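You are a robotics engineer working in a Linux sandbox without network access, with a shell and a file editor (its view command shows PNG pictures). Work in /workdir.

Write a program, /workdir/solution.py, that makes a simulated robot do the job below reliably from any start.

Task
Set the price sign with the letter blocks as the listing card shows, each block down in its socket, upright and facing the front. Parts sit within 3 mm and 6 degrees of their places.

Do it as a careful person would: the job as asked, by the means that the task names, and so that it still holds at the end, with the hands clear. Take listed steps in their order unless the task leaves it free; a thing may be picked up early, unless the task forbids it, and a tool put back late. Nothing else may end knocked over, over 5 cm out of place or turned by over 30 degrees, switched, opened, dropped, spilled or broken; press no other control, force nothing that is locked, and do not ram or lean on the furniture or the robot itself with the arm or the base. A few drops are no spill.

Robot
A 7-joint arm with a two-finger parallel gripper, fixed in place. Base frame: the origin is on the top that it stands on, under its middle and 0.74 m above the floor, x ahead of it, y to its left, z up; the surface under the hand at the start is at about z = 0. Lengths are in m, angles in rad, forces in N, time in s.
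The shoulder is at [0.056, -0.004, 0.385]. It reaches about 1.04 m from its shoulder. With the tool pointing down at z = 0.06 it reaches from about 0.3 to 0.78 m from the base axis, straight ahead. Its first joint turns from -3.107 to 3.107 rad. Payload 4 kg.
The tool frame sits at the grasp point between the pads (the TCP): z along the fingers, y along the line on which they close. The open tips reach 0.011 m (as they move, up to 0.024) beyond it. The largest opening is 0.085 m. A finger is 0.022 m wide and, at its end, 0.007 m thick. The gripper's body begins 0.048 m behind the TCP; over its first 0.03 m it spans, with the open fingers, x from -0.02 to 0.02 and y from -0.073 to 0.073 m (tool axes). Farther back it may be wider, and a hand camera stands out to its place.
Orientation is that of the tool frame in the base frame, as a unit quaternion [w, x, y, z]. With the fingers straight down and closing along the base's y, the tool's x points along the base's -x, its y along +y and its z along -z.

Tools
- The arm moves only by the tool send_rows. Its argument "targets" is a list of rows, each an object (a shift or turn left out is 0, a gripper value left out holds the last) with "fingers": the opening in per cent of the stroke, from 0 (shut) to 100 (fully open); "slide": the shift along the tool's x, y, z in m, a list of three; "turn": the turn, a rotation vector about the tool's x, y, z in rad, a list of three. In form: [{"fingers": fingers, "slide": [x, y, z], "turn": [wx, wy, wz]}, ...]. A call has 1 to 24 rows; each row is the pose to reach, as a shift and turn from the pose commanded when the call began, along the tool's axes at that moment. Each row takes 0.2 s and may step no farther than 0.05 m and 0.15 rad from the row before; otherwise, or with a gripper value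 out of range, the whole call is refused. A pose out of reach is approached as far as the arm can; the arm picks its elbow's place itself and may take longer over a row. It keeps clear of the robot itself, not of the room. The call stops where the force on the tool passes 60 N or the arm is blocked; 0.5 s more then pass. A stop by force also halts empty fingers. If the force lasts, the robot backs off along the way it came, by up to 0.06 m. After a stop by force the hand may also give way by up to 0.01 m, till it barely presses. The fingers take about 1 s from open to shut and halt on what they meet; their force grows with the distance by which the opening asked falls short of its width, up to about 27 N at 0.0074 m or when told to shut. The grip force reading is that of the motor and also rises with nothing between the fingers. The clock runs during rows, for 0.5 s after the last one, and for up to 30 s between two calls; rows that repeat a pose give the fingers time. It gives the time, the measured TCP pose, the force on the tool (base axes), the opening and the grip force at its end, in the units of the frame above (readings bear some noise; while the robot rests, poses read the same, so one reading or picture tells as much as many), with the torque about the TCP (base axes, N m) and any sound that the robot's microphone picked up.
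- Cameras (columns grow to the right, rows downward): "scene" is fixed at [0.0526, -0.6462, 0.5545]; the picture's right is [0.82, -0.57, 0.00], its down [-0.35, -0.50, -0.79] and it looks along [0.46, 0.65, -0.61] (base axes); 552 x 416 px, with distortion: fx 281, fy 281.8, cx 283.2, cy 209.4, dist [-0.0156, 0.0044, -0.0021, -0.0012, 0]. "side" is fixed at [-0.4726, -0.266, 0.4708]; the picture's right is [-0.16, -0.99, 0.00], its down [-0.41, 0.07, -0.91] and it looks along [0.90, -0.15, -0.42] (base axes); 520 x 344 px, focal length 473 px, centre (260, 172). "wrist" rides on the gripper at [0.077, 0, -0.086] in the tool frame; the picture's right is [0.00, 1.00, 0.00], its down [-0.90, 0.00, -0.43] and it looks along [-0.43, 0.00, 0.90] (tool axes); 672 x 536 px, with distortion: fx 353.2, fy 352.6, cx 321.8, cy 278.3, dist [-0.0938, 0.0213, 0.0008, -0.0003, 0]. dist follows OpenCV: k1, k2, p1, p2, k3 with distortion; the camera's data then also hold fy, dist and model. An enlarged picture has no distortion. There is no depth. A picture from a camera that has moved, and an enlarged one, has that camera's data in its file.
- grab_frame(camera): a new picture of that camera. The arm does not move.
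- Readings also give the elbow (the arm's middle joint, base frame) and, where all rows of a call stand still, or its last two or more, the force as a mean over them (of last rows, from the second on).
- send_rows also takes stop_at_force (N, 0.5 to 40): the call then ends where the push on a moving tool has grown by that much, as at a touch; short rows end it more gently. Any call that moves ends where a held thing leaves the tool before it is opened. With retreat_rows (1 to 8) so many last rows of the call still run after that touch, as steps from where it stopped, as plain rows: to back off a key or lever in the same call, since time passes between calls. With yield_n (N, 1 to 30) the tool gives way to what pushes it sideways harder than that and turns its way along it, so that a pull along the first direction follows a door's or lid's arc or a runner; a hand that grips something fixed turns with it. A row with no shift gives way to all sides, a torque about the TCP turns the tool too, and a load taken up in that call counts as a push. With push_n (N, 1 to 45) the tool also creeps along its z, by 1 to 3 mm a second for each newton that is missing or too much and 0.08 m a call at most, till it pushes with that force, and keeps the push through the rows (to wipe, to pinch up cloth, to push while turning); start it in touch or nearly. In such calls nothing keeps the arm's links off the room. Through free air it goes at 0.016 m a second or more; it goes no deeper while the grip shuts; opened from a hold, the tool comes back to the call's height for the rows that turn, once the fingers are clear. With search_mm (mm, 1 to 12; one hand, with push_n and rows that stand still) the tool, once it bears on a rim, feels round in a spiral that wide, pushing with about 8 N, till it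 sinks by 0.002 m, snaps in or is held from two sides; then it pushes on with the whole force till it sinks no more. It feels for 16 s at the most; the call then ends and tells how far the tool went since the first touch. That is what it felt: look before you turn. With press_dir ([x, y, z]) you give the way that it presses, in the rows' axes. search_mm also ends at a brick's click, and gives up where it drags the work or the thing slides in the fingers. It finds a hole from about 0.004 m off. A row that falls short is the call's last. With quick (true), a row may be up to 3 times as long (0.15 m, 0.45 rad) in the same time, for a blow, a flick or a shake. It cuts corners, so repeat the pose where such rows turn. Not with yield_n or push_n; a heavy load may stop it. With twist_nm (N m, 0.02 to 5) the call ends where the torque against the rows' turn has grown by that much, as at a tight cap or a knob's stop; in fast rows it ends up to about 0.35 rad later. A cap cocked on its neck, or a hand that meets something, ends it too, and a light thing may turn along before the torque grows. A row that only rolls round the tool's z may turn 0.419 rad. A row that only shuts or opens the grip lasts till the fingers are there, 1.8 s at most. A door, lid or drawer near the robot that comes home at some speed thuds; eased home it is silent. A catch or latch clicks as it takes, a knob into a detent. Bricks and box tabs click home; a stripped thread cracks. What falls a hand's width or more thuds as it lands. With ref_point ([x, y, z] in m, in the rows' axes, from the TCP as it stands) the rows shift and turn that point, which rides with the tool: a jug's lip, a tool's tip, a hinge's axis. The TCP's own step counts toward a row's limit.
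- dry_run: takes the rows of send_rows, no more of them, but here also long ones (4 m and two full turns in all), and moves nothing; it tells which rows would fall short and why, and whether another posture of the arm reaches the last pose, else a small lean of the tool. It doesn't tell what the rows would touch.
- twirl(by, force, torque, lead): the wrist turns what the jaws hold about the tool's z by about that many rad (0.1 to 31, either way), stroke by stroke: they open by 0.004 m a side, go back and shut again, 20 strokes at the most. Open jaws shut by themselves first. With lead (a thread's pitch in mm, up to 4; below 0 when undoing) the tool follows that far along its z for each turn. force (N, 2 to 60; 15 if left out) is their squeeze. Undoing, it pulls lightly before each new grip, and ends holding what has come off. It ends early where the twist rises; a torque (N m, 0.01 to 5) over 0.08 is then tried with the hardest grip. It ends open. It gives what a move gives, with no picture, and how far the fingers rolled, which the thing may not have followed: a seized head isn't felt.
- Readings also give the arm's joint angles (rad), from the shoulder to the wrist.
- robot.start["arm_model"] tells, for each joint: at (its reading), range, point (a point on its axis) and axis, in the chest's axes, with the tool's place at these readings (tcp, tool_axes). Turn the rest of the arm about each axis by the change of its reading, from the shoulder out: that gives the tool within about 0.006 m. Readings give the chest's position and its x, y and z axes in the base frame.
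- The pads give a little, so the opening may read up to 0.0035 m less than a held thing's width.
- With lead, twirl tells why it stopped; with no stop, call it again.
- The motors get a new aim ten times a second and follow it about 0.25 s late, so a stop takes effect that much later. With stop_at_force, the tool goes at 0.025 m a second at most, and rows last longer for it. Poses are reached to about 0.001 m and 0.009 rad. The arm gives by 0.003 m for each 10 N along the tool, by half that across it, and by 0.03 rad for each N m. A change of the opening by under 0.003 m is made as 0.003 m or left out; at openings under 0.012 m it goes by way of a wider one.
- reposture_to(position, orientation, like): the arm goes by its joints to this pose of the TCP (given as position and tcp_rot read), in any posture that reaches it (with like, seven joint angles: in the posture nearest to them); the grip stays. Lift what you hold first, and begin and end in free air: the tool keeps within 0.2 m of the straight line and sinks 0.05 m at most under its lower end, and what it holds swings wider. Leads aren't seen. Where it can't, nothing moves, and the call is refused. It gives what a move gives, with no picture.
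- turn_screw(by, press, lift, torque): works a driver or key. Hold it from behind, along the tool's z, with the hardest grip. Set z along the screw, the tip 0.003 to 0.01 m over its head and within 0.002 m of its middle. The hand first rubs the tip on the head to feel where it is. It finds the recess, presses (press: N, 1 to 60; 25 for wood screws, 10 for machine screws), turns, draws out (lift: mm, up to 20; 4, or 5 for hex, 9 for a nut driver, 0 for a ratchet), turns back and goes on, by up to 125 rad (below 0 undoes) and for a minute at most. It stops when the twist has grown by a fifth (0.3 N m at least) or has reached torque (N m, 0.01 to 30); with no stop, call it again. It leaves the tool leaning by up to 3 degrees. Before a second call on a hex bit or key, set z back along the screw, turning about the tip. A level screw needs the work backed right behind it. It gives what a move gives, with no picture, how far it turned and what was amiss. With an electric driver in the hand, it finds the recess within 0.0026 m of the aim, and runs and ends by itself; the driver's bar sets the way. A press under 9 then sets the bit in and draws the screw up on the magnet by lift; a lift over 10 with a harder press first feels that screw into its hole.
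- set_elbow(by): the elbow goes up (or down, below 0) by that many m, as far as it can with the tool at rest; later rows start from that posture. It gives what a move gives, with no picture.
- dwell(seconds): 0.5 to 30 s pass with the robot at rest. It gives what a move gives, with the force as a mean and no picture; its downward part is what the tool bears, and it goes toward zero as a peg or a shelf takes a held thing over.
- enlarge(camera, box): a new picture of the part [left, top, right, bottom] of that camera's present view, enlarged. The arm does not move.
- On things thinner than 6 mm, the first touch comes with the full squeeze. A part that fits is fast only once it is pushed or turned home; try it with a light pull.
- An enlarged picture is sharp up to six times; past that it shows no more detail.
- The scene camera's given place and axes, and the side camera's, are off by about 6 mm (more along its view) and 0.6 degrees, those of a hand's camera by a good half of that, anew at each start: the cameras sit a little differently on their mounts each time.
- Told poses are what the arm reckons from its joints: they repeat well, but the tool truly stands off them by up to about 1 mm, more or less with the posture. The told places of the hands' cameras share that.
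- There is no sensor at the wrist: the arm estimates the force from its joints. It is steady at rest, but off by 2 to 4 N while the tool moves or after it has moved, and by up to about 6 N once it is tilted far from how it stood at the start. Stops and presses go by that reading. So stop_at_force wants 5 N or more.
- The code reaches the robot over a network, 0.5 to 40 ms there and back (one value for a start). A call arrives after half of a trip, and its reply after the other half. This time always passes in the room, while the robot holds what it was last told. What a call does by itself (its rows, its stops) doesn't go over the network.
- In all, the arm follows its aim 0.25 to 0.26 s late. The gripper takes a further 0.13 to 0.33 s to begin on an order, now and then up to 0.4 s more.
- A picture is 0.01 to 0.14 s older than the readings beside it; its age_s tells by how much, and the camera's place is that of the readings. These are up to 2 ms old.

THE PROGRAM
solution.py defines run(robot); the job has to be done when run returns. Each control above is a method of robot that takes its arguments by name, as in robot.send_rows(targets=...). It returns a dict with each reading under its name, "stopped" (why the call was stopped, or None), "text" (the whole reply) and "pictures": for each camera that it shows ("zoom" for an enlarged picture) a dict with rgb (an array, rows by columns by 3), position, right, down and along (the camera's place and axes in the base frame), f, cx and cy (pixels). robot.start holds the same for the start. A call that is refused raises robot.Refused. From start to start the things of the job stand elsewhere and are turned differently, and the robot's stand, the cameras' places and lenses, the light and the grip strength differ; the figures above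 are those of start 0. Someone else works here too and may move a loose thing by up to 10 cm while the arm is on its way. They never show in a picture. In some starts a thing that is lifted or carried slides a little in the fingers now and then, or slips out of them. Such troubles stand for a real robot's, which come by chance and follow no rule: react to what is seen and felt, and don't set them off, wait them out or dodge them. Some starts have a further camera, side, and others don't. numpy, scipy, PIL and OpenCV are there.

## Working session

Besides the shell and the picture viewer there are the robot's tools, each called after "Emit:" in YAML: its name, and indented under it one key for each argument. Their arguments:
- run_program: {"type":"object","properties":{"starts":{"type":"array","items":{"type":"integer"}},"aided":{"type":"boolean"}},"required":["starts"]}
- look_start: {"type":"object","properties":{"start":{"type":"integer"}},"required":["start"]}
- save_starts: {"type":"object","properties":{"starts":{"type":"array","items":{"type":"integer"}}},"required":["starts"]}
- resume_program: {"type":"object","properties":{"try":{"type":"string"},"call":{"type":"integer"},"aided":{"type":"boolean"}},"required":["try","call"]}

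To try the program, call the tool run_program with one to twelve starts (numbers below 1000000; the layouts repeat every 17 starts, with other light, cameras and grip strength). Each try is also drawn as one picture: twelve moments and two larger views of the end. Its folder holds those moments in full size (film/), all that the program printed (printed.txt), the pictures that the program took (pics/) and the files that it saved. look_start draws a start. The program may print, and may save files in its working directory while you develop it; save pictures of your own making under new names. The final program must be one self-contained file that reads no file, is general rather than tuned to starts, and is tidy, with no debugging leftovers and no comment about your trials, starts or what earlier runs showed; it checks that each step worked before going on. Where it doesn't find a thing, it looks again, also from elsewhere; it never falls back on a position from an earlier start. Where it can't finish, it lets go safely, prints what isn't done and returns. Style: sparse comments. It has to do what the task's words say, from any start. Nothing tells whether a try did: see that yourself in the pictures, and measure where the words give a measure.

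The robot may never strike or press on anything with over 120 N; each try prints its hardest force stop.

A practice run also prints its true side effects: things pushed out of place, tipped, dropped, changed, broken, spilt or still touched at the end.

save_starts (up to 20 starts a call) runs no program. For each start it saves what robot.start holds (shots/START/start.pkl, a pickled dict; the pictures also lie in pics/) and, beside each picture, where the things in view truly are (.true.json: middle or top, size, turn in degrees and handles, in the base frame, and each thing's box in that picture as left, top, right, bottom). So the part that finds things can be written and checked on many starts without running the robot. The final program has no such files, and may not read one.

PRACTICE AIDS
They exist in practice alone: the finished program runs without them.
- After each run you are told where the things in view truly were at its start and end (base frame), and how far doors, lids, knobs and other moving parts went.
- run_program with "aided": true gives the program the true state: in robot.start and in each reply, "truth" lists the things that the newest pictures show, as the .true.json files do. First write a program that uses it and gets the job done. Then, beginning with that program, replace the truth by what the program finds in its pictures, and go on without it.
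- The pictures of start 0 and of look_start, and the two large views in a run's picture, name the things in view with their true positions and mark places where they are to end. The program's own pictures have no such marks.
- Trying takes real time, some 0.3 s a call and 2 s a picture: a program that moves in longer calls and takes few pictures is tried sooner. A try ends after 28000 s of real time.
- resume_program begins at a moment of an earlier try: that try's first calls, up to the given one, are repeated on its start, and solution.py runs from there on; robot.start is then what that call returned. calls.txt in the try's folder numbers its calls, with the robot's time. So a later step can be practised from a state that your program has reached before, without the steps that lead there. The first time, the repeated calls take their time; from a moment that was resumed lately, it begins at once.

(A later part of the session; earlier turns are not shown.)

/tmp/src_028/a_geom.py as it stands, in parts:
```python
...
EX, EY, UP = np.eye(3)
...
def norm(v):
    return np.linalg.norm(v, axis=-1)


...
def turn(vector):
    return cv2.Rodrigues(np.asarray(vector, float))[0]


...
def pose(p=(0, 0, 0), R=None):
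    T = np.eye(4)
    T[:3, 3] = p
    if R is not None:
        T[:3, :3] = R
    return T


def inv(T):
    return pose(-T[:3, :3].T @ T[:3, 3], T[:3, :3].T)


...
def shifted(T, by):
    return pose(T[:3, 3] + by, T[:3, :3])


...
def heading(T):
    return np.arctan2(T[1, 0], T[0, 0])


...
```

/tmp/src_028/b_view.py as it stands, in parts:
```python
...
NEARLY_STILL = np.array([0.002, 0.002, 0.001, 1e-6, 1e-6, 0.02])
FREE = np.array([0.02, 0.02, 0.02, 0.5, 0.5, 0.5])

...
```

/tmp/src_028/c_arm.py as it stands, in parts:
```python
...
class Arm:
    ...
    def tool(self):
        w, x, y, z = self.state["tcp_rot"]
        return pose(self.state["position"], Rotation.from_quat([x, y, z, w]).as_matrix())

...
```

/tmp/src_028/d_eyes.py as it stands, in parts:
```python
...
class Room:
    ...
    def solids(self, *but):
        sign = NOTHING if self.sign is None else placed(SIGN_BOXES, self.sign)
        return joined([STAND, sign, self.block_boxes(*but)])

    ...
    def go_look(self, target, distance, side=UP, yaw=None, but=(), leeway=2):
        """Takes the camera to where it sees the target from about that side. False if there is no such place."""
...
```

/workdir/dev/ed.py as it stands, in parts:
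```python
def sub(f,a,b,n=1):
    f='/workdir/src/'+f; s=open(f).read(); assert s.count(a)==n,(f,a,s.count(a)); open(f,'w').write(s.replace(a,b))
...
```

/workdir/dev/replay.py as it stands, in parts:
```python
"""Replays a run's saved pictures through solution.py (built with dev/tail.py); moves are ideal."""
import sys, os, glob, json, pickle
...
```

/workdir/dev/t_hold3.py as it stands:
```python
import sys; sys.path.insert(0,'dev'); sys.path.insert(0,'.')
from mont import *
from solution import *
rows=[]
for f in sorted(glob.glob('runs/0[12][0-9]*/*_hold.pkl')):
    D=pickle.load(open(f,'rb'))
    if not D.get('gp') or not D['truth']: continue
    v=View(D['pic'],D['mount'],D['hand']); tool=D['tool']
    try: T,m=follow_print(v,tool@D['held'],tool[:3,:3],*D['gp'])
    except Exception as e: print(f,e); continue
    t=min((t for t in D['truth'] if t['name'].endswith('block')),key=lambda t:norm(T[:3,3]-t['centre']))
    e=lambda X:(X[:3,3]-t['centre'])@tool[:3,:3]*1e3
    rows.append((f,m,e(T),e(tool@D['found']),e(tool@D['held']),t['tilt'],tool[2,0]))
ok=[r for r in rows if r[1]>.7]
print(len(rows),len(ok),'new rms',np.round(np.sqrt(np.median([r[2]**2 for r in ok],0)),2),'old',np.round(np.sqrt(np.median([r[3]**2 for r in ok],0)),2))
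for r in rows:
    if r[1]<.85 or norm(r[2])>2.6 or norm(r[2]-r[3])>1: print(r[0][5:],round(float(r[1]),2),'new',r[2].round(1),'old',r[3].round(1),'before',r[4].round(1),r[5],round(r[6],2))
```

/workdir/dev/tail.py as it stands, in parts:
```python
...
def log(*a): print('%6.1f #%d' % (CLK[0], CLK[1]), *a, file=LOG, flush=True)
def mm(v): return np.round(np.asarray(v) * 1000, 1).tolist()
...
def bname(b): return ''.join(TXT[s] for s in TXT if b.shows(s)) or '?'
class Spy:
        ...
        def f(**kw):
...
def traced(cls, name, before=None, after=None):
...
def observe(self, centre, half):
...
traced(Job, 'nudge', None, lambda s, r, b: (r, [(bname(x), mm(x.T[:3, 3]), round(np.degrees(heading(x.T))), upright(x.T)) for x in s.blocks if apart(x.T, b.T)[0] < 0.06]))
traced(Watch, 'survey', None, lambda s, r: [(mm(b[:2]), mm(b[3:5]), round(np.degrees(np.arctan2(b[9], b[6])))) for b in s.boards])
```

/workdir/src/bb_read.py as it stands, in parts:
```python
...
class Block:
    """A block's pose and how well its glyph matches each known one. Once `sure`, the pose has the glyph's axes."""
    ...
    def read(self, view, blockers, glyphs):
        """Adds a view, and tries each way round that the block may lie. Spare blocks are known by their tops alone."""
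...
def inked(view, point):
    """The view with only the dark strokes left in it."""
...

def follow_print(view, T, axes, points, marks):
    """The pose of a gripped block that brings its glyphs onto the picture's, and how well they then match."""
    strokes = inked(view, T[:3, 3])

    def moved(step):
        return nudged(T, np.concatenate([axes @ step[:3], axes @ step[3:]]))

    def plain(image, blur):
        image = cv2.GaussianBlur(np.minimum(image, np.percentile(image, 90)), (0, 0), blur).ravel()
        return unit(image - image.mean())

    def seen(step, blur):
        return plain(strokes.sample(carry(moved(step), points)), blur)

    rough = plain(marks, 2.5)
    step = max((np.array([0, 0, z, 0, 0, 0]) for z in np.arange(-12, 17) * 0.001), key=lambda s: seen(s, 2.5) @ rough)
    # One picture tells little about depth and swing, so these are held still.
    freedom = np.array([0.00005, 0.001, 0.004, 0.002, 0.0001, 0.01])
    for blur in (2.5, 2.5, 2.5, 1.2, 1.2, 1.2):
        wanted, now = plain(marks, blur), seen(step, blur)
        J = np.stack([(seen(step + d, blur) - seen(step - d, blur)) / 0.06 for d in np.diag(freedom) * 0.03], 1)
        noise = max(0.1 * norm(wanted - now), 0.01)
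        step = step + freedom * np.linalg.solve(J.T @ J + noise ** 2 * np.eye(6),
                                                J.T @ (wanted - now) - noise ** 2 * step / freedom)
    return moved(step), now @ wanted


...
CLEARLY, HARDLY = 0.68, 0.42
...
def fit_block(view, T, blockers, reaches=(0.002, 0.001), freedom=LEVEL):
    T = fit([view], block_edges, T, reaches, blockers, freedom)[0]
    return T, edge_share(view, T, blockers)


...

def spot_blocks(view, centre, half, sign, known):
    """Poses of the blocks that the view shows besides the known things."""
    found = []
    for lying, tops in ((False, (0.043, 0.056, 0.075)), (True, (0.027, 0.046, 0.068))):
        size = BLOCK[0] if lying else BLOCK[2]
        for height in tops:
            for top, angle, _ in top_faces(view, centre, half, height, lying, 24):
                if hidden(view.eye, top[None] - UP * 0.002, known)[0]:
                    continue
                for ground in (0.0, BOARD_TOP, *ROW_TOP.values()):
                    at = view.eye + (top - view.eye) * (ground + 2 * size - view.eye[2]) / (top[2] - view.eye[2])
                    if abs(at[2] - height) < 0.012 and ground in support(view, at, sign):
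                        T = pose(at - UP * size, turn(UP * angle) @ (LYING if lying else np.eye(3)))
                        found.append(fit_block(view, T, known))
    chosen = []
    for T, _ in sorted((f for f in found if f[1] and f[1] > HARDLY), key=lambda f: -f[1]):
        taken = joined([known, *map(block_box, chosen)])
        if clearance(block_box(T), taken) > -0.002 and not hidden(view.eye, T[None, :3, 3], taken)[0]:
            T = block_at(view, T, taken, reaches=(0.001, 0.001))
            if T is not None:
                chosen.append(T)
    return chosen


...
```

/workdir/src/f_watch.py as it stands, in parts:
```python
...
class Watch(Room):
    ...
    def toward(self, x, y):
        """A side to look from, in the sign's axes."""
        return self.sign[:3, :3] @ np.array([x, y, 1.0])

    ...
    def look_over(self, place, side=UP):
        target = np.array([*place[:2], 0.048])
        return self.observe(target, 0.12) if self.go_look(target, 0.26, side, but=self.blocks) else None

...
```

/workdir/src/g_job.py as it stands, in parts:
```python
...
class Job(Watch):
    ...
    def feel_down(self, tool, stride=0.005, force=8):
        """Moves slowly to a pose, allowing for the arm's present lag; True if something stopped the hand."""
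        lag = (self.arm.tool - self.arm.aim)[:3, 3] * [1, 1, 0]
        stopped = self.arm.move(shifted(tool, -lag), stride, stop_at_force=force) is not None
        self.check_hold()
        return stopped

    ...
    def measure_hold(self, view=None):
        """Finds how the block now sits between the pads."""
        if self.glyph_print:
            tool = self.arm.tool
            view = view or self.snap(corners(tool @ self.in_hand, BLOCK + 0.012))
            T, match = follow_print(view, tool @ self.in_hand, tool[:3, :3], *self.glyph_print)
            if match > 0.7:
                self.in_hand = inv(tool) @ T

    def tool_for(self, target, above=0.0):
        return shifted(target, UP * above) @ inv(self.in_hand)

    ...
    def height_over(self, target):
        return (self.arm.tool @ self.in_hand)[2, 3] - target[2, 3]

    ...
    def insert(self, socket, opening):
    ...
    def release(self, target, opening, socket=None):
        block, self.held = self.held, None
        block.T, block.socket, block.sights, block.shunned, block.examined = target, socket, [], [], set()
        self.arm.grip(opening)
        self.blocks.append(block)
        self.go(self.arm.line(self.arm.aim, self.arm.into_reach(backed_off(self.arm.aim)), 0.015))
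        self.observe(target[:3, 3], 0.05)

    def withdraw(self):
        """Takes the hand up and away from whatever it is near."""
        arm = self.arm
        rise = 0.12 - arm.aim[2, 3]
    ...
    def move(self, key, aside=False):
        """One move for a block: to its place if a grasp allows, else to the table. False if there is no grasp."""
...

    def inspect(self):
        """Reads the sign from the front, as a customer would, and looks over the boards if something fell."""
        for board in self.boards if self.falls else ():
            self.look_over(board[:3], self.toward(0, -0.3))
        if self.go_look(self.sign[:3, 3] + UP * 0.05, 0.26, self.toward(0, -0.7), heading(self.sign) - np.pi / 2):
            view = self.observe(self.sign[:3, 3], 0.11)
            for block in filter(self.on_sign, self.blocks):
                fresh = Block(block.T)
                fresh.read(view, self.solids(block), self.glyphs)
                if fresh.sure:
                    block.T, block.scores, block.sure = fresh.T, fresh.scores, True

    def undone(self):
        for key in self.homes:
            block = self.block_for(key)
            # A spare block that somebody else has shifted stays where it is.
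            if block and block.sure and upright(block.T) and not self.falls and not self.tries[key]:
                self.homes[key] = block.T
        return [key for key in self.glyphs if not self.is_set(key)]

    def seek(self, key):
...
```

```bash
cd /workdir && python3 - <<'E'
import sys; sys.path.insert(0,'dev')
from ed import *
sub('bb_read.py','''def follow_print(view, T, axes, points, marks):
    """The pose of a gripped block that brings its glyphs onto the picture's, and how well they then match."""
    strokes = inked(view, T[:3, 3])
''','''def follow_print(view, T, closing, points, marks):
    """The pose of a gripped block that brings its glyphs onto the picture's, and how well they then match."""
    strokes, axes = inked(view, T[:3, 3]), turn(UP * np.arctan2(-closing[0], closing[1]))
''')
sub('bb_read.py','''    step = max((np.array([0, 0, z, 0, 0, 0]) for z in np.arange(-12, 17) * 0.001), key=lambda s: seen(s, 2.5) @ rough)
    # One picture tells little about depth and swing, so these are held still.
''','''    step = max((np.array([0, 0, z, 0, 0, 0]) for z in np.arange(-16, 13) * 0.001),
               key=lambda s: seen(s, 2.5) @ rough - 5 * abs(s[2]))
    # One picture tells little about depth, so a slide between the pads is taken to be straight up or down.
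''')
sub('g_job.py','''tool @ self.in_hand, tool[:3, :3], *self.glyph_print)''','''tool @ self.in_hand, tool[:3, 1], *self.glyph_print)''')
s=open('dev/t_hold3.py').read()
s=s.replace("tool[:3,:3],*D['gp']","tool[:3,1],*D['gp']").replace("e=lambda X:(X[:3,3]-t['centre'])@tool[:3,:3]*1e3","e=lambda X:(X[:3,3]-t['centre'])@turn(UP*np.arctan2(-tool[0,1],tool[1,1]))*1e3")
s=s.replace("np.median([r[2]**2","np.mean([r[2]**2").replace("np.median([r[3]**2","np.mean([r[3]**2").replace("r[1]>.7]","r[1]>.75]").replace("if r[1]<.85 or norm(r[2])>2.6 or norm(r[2]-r[3])>1:","if r[1]>.6 and (r[1]<.85 or norm(r[2])>2.0 or norm(r[2]-r[3])>1):")
open('dev/t_hold3.py','w').write(s)
E
dev/mk.sh; python3 dev/t_hold3.py
```

```text
2013 solution.py
98 81 new rms [0.93 0.7  0.8 ] old [2.02 0.67 1.13]
012_start13/212_hold.pkl 0.99 new [2.4 0.2 1.4] old [ 0.9  0.4 -2.6] before [ 2.6 -0.2 -1.4] 0 0.79
012_start13/266_hold.pkl 0.98 new [ 2.  -0.2 -0.3] old [ 2.  -0.2 -0.3] before [ 2.  -0.5  2. ] 0 0.01
013_start14/087_hold.pkl 0.99 new [1.  0.5 0.1] old [ 2.4  0.4 -0.5] before [0.9 0.2 3.2] 1 -0.39
013_start17/341_hold.pkl 0.84 new [ 4.5 -3.5 -0.9] old [13.6 -3.  -7.1] before [ 4.4 -3.8 15.2] 16 -0.38
014_start14/081_hold.pkl 0.98 new [-0.1 -0.8 -0.4] old [ 1.2 -0.9 -1. ] before [-0.1 -0.5  2.3] 0 -0.38
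014_start14/138_hold.pkl 0.94 new [-0.2 -0.3  0.3] old [ 1.6 -0.3 -0.3] before [-0.2  0.2  2.9] 1 -0.5
014_start14/264_hold.pkl 1.0 new [ 0.2 -0.4  0.6] old [-2.6 -0.6 -0.7] before [0.3 0.3 0.1] 0 0.79
014_start15/199_hold.pkl 0.99 new [-0.8  0.6  0.9] old [0.2 0.6 0.2] before [-0.9  0.5  4.2] 0 -0.26
015_start21/088_hold.pkl 0.93 new [ 0.6  0.7 -0. ] old [ 1.6  0.5 -0.4] before [ 0.6 -0.1  1.3] 0 -0.5
015_start22/093_hold.pkl 0.98 new [-0.4  0.4  0.5] old [ 1.   0.4 -0.2] before [-0.4  0.1  3.1] 0 -0.38
015_start22/110_hold.pkl 0.96 new [ 1.   0.  -0.5] old [ 3.7 -0.  -1.5] before [ 1.  -0.1  3.1] 1 -0.5
016_start21/144_hold.pkl 0.99 new [0.7 0.2 0.3] old [ 3.4  0.2 -0.6] before [0.7 0.1 4.1] 0 -0.5
016_start23/165_hold.pkl 1.0 new [0. 0. 0.] old [ 1.2 -0.1 -0.6] before [ 0.1 -0.1  2.3] 1 -0.38
016_start24/453_hold.pkl 1.0 new [ 0.3  0.6 -0.1] old [ 2.3  0.6 -1.5] before [0.4 0.2 5.4] 1 -0.26
016_start24/456_hold.pkl 0.99 new [ 1.7  0.5 -1.9] old [ 2.9  0.6 -2.8] before [1.7 0.6 1.9] 3 -0.26
016_start34/273_hold.pkl 0.99 new [ 1.3 -1.4 -1.5] old [ 1.4 -1.4 -1.6] before [ 1.3 -1.4 12.9] 0 -0.01
017_start29/336_hold.pkl 0.91 new [0.4 1.  0.5] old [ 2.5  1.  -0.3] before [0.4 1.2 3.2] 2 -0.5
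017_start30/113_hold.pkl 0.98 new [1.4 0.3 3.5] old [-2.1  0.3  0.8] before [1.5 0.  0.6] 3 0.79
017_start51/154_hold.pkl 0.94 new [1.8 2.8 2.5] old [2.  2.7 0.1] before [1.8 2.8 9.4] 8 -0.0
018_start35/055_hold.pkl 0.99 new [1.  0.5 0.2] old [ 2.3  0.4 -0.2] before [1.  0.1 2.3] 0 -0.51
018_start43/145_hold.pkl 1.0 new [-0.2  0.6  0.3] old [ 0.9  0.7 -0.3] before [-0.2  0.4  2.7] 1 -0.38
019_start53/127_hold.pkl 0.93 new [-0.2 -0.   0.2] old [ 1.9 -0.  -0.6] before [-0.2  0.6  2.9] 2 -0.5
019_start67/104_hold.pkl 0.98 new [-0.1 -0.2  0.2] old [ 1.  -0.2 -0.2] before [-0.1 -0.2  1.7] 1 -0.5
020_start55/279_hold.pkl 0.69 new [ 1.6  0.7 21.9] old [ 1.6  0.5 14.9] before [ 1.6  0.5 14.9] 22 -0.13
020_start56/068_hold.pkl 0.96 new [ 2.1  0.6 -0.4] old [ 3.8  0.4 -1.1] before [2.1 0.3 1.7] 1 -0.5
021_start64/249_hold.pkl 0.97 new [-0.8  0.1  2.2] old [-0.5  0.2  1.8] before [-0.8 -0.4 -0.2] 0 0.12
022_start61/249_hold.pkl 0.99 new [ 0.3 -0.1 -0.3] old [-0.3 -0.1  0.7] before [ 0.3 -0.2  5.4] 1 0.12
027_start210/072_hold.pkl 0.97 new [0.4 0.9 0.1] old [ 1.4  0.9 -0.3] before [0.4 0.4 1.6] 0 -0.5
028_start31/215_hold.pkl 0.96 new [-0.7  0.3  0.4] old [ 0.6  0.4 -0. ] before [-0.7  0.2  2.2] 1 -0.5
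028_start31/256_hold.pkl 0.95 new [-1.3 -0.3  1.5] old [ 0.  -0.2  0.6] before [-1.3 -0.2  5.5] 1 -0.26
029_start37/390_hold.pkl 0.93 new [1.5 0.4 0.4] old [-1.2  0.3  1.3] before [1.5 0.1 0.2] 0 -0.0
029_start59/113_hold.pkl 0.98 new [ 0.2  0.4 -0. ] old [ 1.1  0.3 -0.7] before [0.2 0.2 2.4] 0 -0.25
029_start64/074_hold.pkl 0.97 new [ 0.7 -0.5 -0.4] old [ 2.6 -0.5 -1.1] before [ 0.7 -0.2  2.2] 1 -0.5
029_start64/325_hold.pkl 0.96 new [ 0.7 -0.1  0.2] old [ 3.3 -0.2 -0.8] before [0.7 0.3 3.6] 2 -0.5
```

```bash
cd /workdir && python3 - <<'E'
import sys; sys.path.insert(0,'dev')
from ed import *
sub('b_view.py','''FREE = np.array''','''UP_OR_DOWN = np.array([0.0003, 0.0003, 0.004, 1e-6, 1e-6, 0.02])
FREE = np.array''')
sub('bb_read.py','''def spot_blocks(view, centre, half, sign, known):''','''def is_down(view, T, blockers):
    """Whether a slanted view shows a block upright at the bottom of its socket, rather than some way up."""
    fits = [fit_block(view, shifted(T, UP * 0.004 * k), blockers, freedom=UP_OR_DOWN) for k in range(4)]
    found, share = max(fits, key=lambda f: f[1] or 0)
    return (share or 0) > CLEARLY and found[2, 3] - T[2, 3] < 0.0025


def spot_blocks(view, centre, half, sign, known):''')
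s=open('src/g_job.py').read()
a=s.index('    def inspect(self):'); b=s.index('    def undone(self):')
s=s[:a]+'''    def inspect(self):
        """Reads the sign from the front, and looks over the boards if something fell.

        A block that no view shows down in its socket is forgotten, so that it is sought and set anew."""
        for board in self.boards if self.falls else ():
            self.look_over(board[:3], self.toward(0, -0.3))
        doubtful = [b for b in self.blocks if b.socket]
        for turned in (0, 0.6, -0.6):
            side, yaw = turn(UP * turned) @ self.toward(0, -0.7), heading(self.sign) - np.pi / 2 + turned
            if doubtful and self.go_look(self.sign[:3, 3] + UP * 0.05, 0.26, side, yaw):
                view = self.observe(self.sign[:3, 3], 0.11)
                for block in filter(self.on_sign, self.blocks):
                    fresh = Block(block.T)
                    fresh.read(view, self.solids(block), self.glyphs)
                    if fresh.sure:
                        block.T, block.scores, block.sure = fresh.T, fresh.scores, True
                doubtful = [b for b in doubtful if not is_down(view, b.T, self.solids(b))]
        self.blocks = [b for b in self.blocks if b not in doubtful]

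'''+s[b:]
open('src/g_job.py','w').write(s)
sub('g_job.py','''        block, self.held = self.held, None
        block.T, block.socket, block.sights, block.shunned, block.examined = target, socket, [], [], set()
''','''        block, self.held, fall = self.held, None, self.height_over(target)
        block.T, block.socket, block.sights, block.shunned, block.examined = target, socket, [], [], set()
''')
sub('g_job.py','''        self.observe(target[:3, 3], 0.05)

''','''        self.observe(target[:3, 3], 0.05)
        if socket and fall > 0.003:
            self.inspect()

''')
s=open('dev/tail.py').read()
s=s.replace("traced(Watch, 'survey', None,","traced(Job, 'survey', None,")
s+='''_isd = is_down
def is_down(view, T, blockers):
    r = _isd(view, T, blockers)
    if not r: log('  NOT DOWN', mm(T[:3, 3]))
    return r
'''
open('dev/tail.py','w').write(s)
E
cat > dev/tail_lean.py <<'E'

# fault injection: let go of up to three blocks on the rim, off centre, as if they had entered
import random
LEAN = dict(n=0, rnd=None)
_wi = Job.work_in
def work_in(self, target, search_mm):
    if LEAN['rnd'] is None: LEAN['rnd'] = random.Random(int(abs(self.sign[0, 3]) * 1e3) + 5)
    rnd = LEAN['rnd']
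    if LEAN['n'] < 3 and rnd.random() < 0.35 and _wi(self, target, search_mm):
        LEAN['n'] += 1; arm = self.arm
        d = np.array(rnd.choice([(1, 0, 0), (-1, 0, 0), (0, 1, 0), (0, -1, 0), (0.7, 0.7, 0)])) * rnd.choice((0.002, 0.003, 0.004))
        arm.move(self.tool_for(target, 0.016), 0.004); self.feel_down(self.tool_for(target @ pose(d), 0.016)); self.feel_down(self.tool_for(target @ pose(d), 0.0125), 0.002)
        log('LEAN', bname(self.held), mm(d))
        if rnd.random() < 0.5: self.in_hand = inv(arm.tool) @ target; log('  (silent)')
        return True
    return _wi(self, target, search_mm)
Job.work_in = work_in
E
dev/mk.sh dev/tail.py dev/tail_lean.py; awk 'length>120' src/*.py
```

```text
2186 solution.py
```

Emit:
run_program:
  starts: [37,43,57,60,34,62]
  aided: true

```text
start 37: the program ran to its end; ended at 893 s after 528 calls; force stops 0; side effects: none; picture: runs/030_start37/film.png
truly, at the start (base frame, m): price sign base middle [0.484, -0.02, 0.022], turned 9.0 degrees; letter j block middle [0.245, 0.023, 0.027], turned 4.0 degrees; letter a block middle [0.664, 0.02, 0.027], turned -2.0 degrees; letter c block middle [0.726, 0.081, 0.027], turned -90.0 degrees; letter k block middle [0.307, 0.085, 0.027], turned 1.0 degrees; letter e block middle [0.183, -0.039, 0.027], turned -90.0 degrees; letter t block middle [0.725, -0.043, 0.027], turned 0.0 degrees; letter x block middle [0.788, 0.019, 0.027], turned -2.0 degrees; letter s block middle [0.183, 0.085, 0.027], turned -2.0 degrees; dollar sign block middle [0.307, -0.039, 0.027], turned -91.0 degrees; digit one block middle [0.788, 0.081, 0.027], turned -92.0 degrees; digit eight block middle [0.663, -0.042, 0.027], turned -2.0 degrees; listing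 card middle [0.493, 0.293, 0.133], turned -9.0 degrees; digit five block middle [0.245, 0.085, 0.027], turned -3.0 degrees; letter r block middle [0.307, 0.023, 0.027], turned -92.0 degrees; letter d block middle [0.664, 0.082, 0.027], turned 88.0 degrees
truly, at the end (base frame, m): price sign base middle [0.484, -0.02, 0.022], turned 9.0 degrees; letter j block middle [0.405, 0.002, 0.051], turned 8.0 degrees; letter a block middle [0.434, 0.006, 0.051], turned 10.0 degrees; letter c block middle [0.464, 0.011, 0.051], turned 10.0 degrees; letter k block middle [0.494, 0.016, 0.051], turned 10.0 degrees; letter e block middle [0.523, 0.021, 0.051], turned 9.0 degrees; letter t block middle [0.552, 0.026, 0.051], turned 10.0 degrees; letter x block middle [0.415, -0.066, 0.029], turned 10.0 degrees; letter s block middle [0.446, -0.061, 0.029], turned 10.0 degrees; dollar sign block middle [0.504, -0.05, 0.029], turned 10.0 degrees; digit one block middle [0.533, -0.046, 0.029], turned 10.0 degrees; digit eight block middle [0.564, -0.04, 0.029], turned 9.0 degrees; letter d block middle [0.664, 0.082, 0.027], turned 88.0 degrees; letter r block middle [0.307, 0.023, 0.027], turned -92.0 degrees; digit three block middle [0.726, 0.019, 0.027], turned 92.0 degrees; second block board middle [0.726, 0.019, 0.004], turned 0.0 degrees
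The sign is set as the card shows.

start 43: the program ran to its end; ended at 1061 s after 598 calls; force stops 0; side effects: none; picture: runs/030_start43/film.png
truly, at the start (base frame, m): price sign base middle [0.491, -0.041, 0.022], turned -3.0 degrees; letter j block middle [0.231, 0.014, 0.027], turned 4.0 degrees; letter a block middle [0.663, 0.012, 0.027], turned -5.0 degrees; letter c block middle [0.729, 0.07, 0.027], turned -93.0 degrees; letter k block middle [0.293, 0.076, 0.027], turned 1.0 degrees; letter e block middle [0.169, -0.048, 0.027], turned -90.0 degrees; letter t block middle [0.721, -0.054, 0.027], turned -3.0 degrees; letter x block middle [0.787, 0.004, 0.027], turned -5.0 degrees; letter s block middle [0.169, 0.076, 0.027], turned -2.0 degrees; dollar sign block middle [0.293, -0.048, 0.027], turned -91.0 degrees; digit one block middle [0.791, 0.066, 0.027], turned -95.0 degrees; digit eight block middle [0.659, -0.05, 0.027], turned -5.0 degrees; digit three block middle [0.725, 0.008, 0.027], turned 89.0 degrees; letter l block middle [0.783, -0.057, 0.027], turned -7.0 degrees; letter r block middle [0.293, 0.014, 0.027], turned -91.0 degrees; second block board middle [0.725, 0.008, 0.004], turned -4.0 degrees
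truly, at the end (base frame, m): price sign base middle [0.492, -0.041, 0.022], turned -3.0 degrees; letter j block middle [0.419, -0.002, 0.051], turned -4.0 degrees; letter a block middle [0.449, -0.004, 0.051], turned -4.0 degrees; letter c block middle [0.479, -0.006, 0.051], turned -3.0 degrees; letter k block middle [0.509, -0.007, 0.051], turned -3.0 degrees; letter e block middle [0.538, -0.009, 0.051], turned -3.0 degrees; letter t block middle [0.568, -0.01, 0.051], turned -3.0 degrees; letter x block middle [0.414, -0.07, 0.029], turned -3.0 degrees; letter s block middle [0.444, -0.072, 0.029], turned -2.0 degrees; dollar sign block middle [0.504, -0.075, 0.029], turned -3.0 degrees; digit one block middle [0.535, -0.077, 0.029], turned -3.0 degrees; digit eight block middle [0.564, -0.079, 0.029], turned -4.0 degrees; letter r block middle [0.293, 0.014, 0.027], turned -91.0 degrees; letter d block middle [0.667, 0.074, 0.027], turned 85.0 degrees; digit three block middle [0.725, 0.008, 0.027], turned 89.0 degrees; letter m block middle [0.231, -0.048, 0.027], turned -2.0 degrees
Looking again: the block slipped out.
The sign is set as the card shows.

start 57: the program ran to its end; ended at 938 s after 576 calls; force stops 0; side effects: none; picture: runs/030_start57/film.png
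truly, at the start (base frame, m): price sign base middle [0.48, 0.022, 0.022], turned 0.0 degrees; letter j block middle [0.241, 0.031, 0.027], turned 5.0 degrees; letter a block middle [0.662, 0.004, 0.027], turned 4.0 degrees; letter c block middle [0.718, 0.072, 0.027], turned -84.0 degrees; letter k block middle [0.302, 0.094, 0.027], turned 2.0 degrees; letter e block middle [0.18, -0.032, 0.027], turned -90.0 degrees; letter t block middle [0.73, -0.051, 0.027], turned 6.0 degrees; letter x block middle [0.786, 0.016, 0.027], turned 4.0 degrees; letter s block middle [0.178, 0.092, 0.027], turned -1.0 degrees; dollar sign block middle [0.304, -0.03, 0.027], turned -90.0 degrees; digit one block middle [0.78, 0.078, 0.027], turned -86.0 degrees; digit eight block middle [0.668, -0.057, 0.027], turned 4.0 degrees; listing card middle [0.47, 0.297, 0.133], turned 1.0 degrees; letter r block middle [0.303, 0.032, 0.027], turned -91.0 degrees; letter d block middle [0.656, 0.066, 0.027], turned 94.0 degrees; digit five block middle [0.24, 0.093, 0.027], turned -2.0 degrees
truly, at the end (base frame, m): price sign base middle [0.48, 0.022, 0.022], turned 1.0 degrees; letter j block middle [0.404, 0.055, 0.051], turned 1.0 degrees; letter a block middle [0.434, 0.056, 0.051], turned 0.0 degrees; letter c block middle [0.465, 0.056, 0.051], turned 0.0 degrees; letter k block middle [0.495, 0.057, 0.051], turned 0.0 degrees; letter e block middle [0.525, 0.057, 0.051], turned 0.0 degrees; letter t block middle [0.555, 0.057, 0.051], turned 1.0 degrees; letter x block middle [0.405, -0.013, 0.029], turned 1.0 degrees; letter s block middle [0.435, -0.013, 0.029], turned 0.0 degrees; dollar sign block middle [0.495, -0.011, 0.029], turned 1.0 degrees; digit one block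 middle [0.526, -0.012, 0.029], turned 1.0 degrees; digit eight block middle [0.556, -0.011, 0.029], turned 1.0 degrees; letter r block middle [0.303, 0.032, 0.027], turned -91.0 degrees; letter m block middle [0.242, -0.031, 0.027], turned -1.0 degrees; letter d block middle [0.656, 0.066, 0.027], turned 94.0 degrees; first block board middle [0.241, 0.031, 0.004], turned 1.0 degrees
Looking again: the arm stopped on its way (stopped in row 6: the held thing left the tool; the commanded pose is now the measured one).
Looking again: the sign has been moved.
The sign is set as the card shows.

start 60: the program ran to its end; ended at 928 s after 521 calls; force stops 0; side effects: none; picture: runs/030_start60/film.png
truly, at the start (base frame, m): price sign base middle [0.491, -0.04, 0.022], turned -3.0 degrees; letter j block middle [0.231, 0.014, 0.027], turned 4.0 degrees; letter a block middle [0.663, 0.012, 0.027], turned -5.0 degrees; letter c block middle [0.729, 0.07, 0.027], turned -93.0 degrees; letter k block middle [0.293, 0.076, 0.027], turned 1.0 degrees; letter e block middle [0.169, -0.048, 0.027], turned -90.0 degrees; letter t block middle [0.721, -0.053, 0.027], turned -3.0 degrees; letter x block middle [0.787, 0.005, 0.027], turned -5.0 degrees; letter s block middle [0.169, 0.076, 0.027], turned -2.0 degrees; dollar sign block middle [0.293, -0.048, 0.027], turned -91.0 degrees; digit one block middle [0.791, 0.067, 0.027], turned -95.0 degrees; digit eight block middle [0.659, -0.049, 0.027], turned -5.0 degrees; listing card middle [0.556, 0.335, 0.133], turned 0.0 degrees; letter r block middle [0.293, 0.014, 0.027], turned -91.0 degrees; digit five block middle [0.231, 0.076, 0.027], turned -2.0 degrees; letter d block middle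 [0.667, 0.074, 0.027], turned 85.0 degrees
truly, at the end (base frame, m): price sign base middle [0.491, -0.042, 0.022], turned -4.0 degrees; letter j block middle [0.418, -0.003, 0.051], turned -3.0 degrees; letter a block middle [0.448, -0.005, 0.051], turned -4.0 degrees; letter c block middle [0.478, -0.007, 0.051], turned -3.0 degrees; letter k block middle [0.508, -0.009, 0.051], turned -3.0 degrees; letter e block middle [0.537, -0.011, 0.051], turned -4.0 degrees; letter t block middle [0.568, -0.012, 0.051], turned -3.0 degrees; letter x block middle [0.414, -0.071, 0.029], turned -4.0 degrees; letter s block middle [0.444, -0.072, 0.029], turned -4.0 degrees; dollar sign block middle [0.504, -0.077, 0.029], turned -4.0 degrees; digit one block middle [0.533, -0.078, 0.029], turned -4.0 degrees; digit eight block middle [0.564, -0.08, 0.029], turned -4.0 degrees; letter d block middle [0.667, 0.074, 0.027], turned 85.0 degrees; digit three block middle [0.725, 0.009, 0.027], turned 89.0 degrees; letter r block middle [0.293, 0.014, 0.027], turned -91.0 degrees; second block board middle [0.725, 0.009, 0.004], turned -4.0 degrees
The sign is set as the card shows.

start 34: the program ran to its end; ended at 1708 s after 1044 calls; force stops 0; side effects: none; picture: runs/030_start34/film.png
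truly, at the start (base frame, m): price sign base middle [0.308, -0.373, 0.022], turned -42.0 degrees; letter j block middle [0.166, -0.142, 0.027], turned -39.0 degrees; letter a block middle [0.469, -0.446, 0.027], turned -43.0 degrees; letter c block middle [0.557, -0.441, 0.027], turned -131.0 degrees; letter k block middle [0.253, -0.139, 0.027], turned -42.0 degrees; letter e block middle [0.078, -0.145, 0.027], turned -133.0 degrees; letter t block middle [0.474, -0.534, 0.027], turned -41.0 degrees; letter x block middle [0.562, -0.528, 0.027], turned -43.0 degrees; letter s block middle [0.163, -0.055, 0.027], turned -45.0 degrees; dollar sign block middle [0.168, -0.23, 0.027], turned -134.0 degrees; digit one block middle [0.603, -0.482, 0.027], turned -133.0 degrees; digit eight block middle [0.428, -0.493, 0.027], turned -43.0 degrees; letter m block middle [0.123, -0.188, 0.027], turned -45.0 degrees; letter r block middle [0.211, -0.185, 0.027], turned -135.0 degrees; first block board middle [0.166, -0.142, 0.004], turned -43.0 degrees; digit two block middle [0.12, -0.1, 0.027], turned -42.0 degrees
truly, at the end (base frame, m): price sign base middle [0.263, -0.302, 0.022], turned -49.0 degrees; letter j block middle [0.24, -0.224, 0.051], turned -49.0 degrees; letter a block middle [0.26, -0.246, 0.051], turned -49.0 degrees; letter c block middle [0.279, -0.269, 0.051], turned -49.0 degrees; letter k block middle [0.299, -0.292, 0.051], turned -49.0 degrees; letter e block middle [0.071, -0.123, 0.027], turned -139.0 degrees; letter t block middle [0.338, -0.337, 0.051], turned -49.0 degrees; letter x block middle [0.189, -0.269, 0.029], turned -49.0 degrees; letter s block middle [0.208, -0.291, 0.029], turned -49.0 degrees; dollar sign block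 middle [0.248, -0.336, 0.029], turned -49.0 degrees; digit one block middle [0.138, -0.416, 0.019], turned -93.0 degrees; digit eight block middle [0.287, -0.381, 0.029], turned -49.0 degrees; letter r block middle [0.199, -0.175, 0.027], turned -140.0 degrees; letter m block middle [0.112, -0.169, 0.027], turned -51.0 degrees; first block board middle [0.158, -0.128, 0.004], turned -49.0 degrees; digit five block middle [0.205, -0.088, 0.027], turned -51.0 degrees
Looking again: the block is no longer where it was.
Looking again: the arm stopped on its way (fell short).
Looking again: the block did not go into its socket.
Looking again: the block did not go into its socket.
Looking again: the block did not go into its socket.
Looking again: the block is no longer where it was.
Looking again: no grasp for the block.
Looking again: no grasp for the block.
Looking again: no grasp for the block.
Looking again: no grasp for the block.
Looking again: no grasp for the block.
Looking again: no grasp for the block.
Looking again: no grasp for the block.
Looking again: no grasp for the block.
Looking again: no grasp for the block.
Looking again: no grasp for the block.
Not done: back row, place 5.
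Not done: front row, place 5.

start 62: the program ran to its end; ended at 1074 s after 630 calls; force stops 0; side effects: none; picture: runs/030_start62/film.png
truly, at the start (base frame, m): price sign base middle [0.483, -0.036, 0.022], turned -6.0 degrees; letter j block middle [0.239, 0.018, 0.027], turned 5.0 degrees; letter a block middle [0.653, 0.018, 0.027], turned 3.0 degrees; letter c block middle [0.71, 0.085, 0.027], turned -85.0 degrees; letter k block middle [0.299, 0.081, 0.027], turned 3.0 degrees; letter e block middle [0.178, -0.046, 0.027], turned -89.0 degrees; letter t block middle [0.72, -0.039, 0.027], turned 5.0 degrees; letter x block middle [0.777, 0.028, 0.027], turned 3.0 degrees; letter s block middle [0.175, 0.078, 0.027], turned -1.0 degrees; dollar sign block middle [0.302, -0.043, 0.027], turned -90.0 degrees; digit one block middle [0.772, 0.09, 0.027], turned -87.0 degrees; digit eight block middle [0.658, -0.044, 0.027], turned 3.0 degrees; letter d block middle [0.648, 0.08, 0.027], turned 93.0 degrees; listing card middle [0.511, 0.316, 0.133], turned 3.0 degrees; digit three block middle [0.715, 0.023, 0.027], turned 97.0 degrees; second block board middle [0.715, 0.023, 0.004], turned 5.0 degrees
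truly, at the end (base frame, m): price sign base middle [0.483, -0.037, 0.022], turned -6.0 degrees; letter j block middle [0.412, 0.005, 0.051], turned -6.0 degrees; letter a block middle [0.442, 0.001, 0.051], turned -6.0 degrees; letter c block middle [0.471, -0.001, 0.051], turned -5.0 degrees; letter k block middle [0.502, -0.004, 0.051], turned -6.0 degrees; letter e block middle [0.531, -0.007, 0.051], turned -6.0 degrees; letter t block middle [0.561, -0.01, 0.051], turned -5.0 degrees; letter x block middle [0.405, -0.063, 0.029], turned -6.0 degrees; letter s block middle [0.435, -0.066, 0.029], turned -5.0 degrees; dollar sign block middle [0.494, -0.072, 0.029], turned -5.0 degrees; digit one block middle [0.524, -0.075, 0.029], turned -6.0 degrees; digit eight block middle [0.554, -0.078, 0.029], turned -6.0 degrees; letter r block middle [0.301, 0.019, 0.027], turned -90.0 degrees; letter d block middle [0.648, 0.08, 0.027], turned 93.0 degrees; letter m block middle [0.24, -0.044, 0.027], turned -1.0 degrees; digit three block middle [0.715, 0.023, 0.027], turned 97.0 degrees
Looking again: the block is no longer where it was.
Looking again: something lies where the block was to go.
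The sign is set as the card shows.
```

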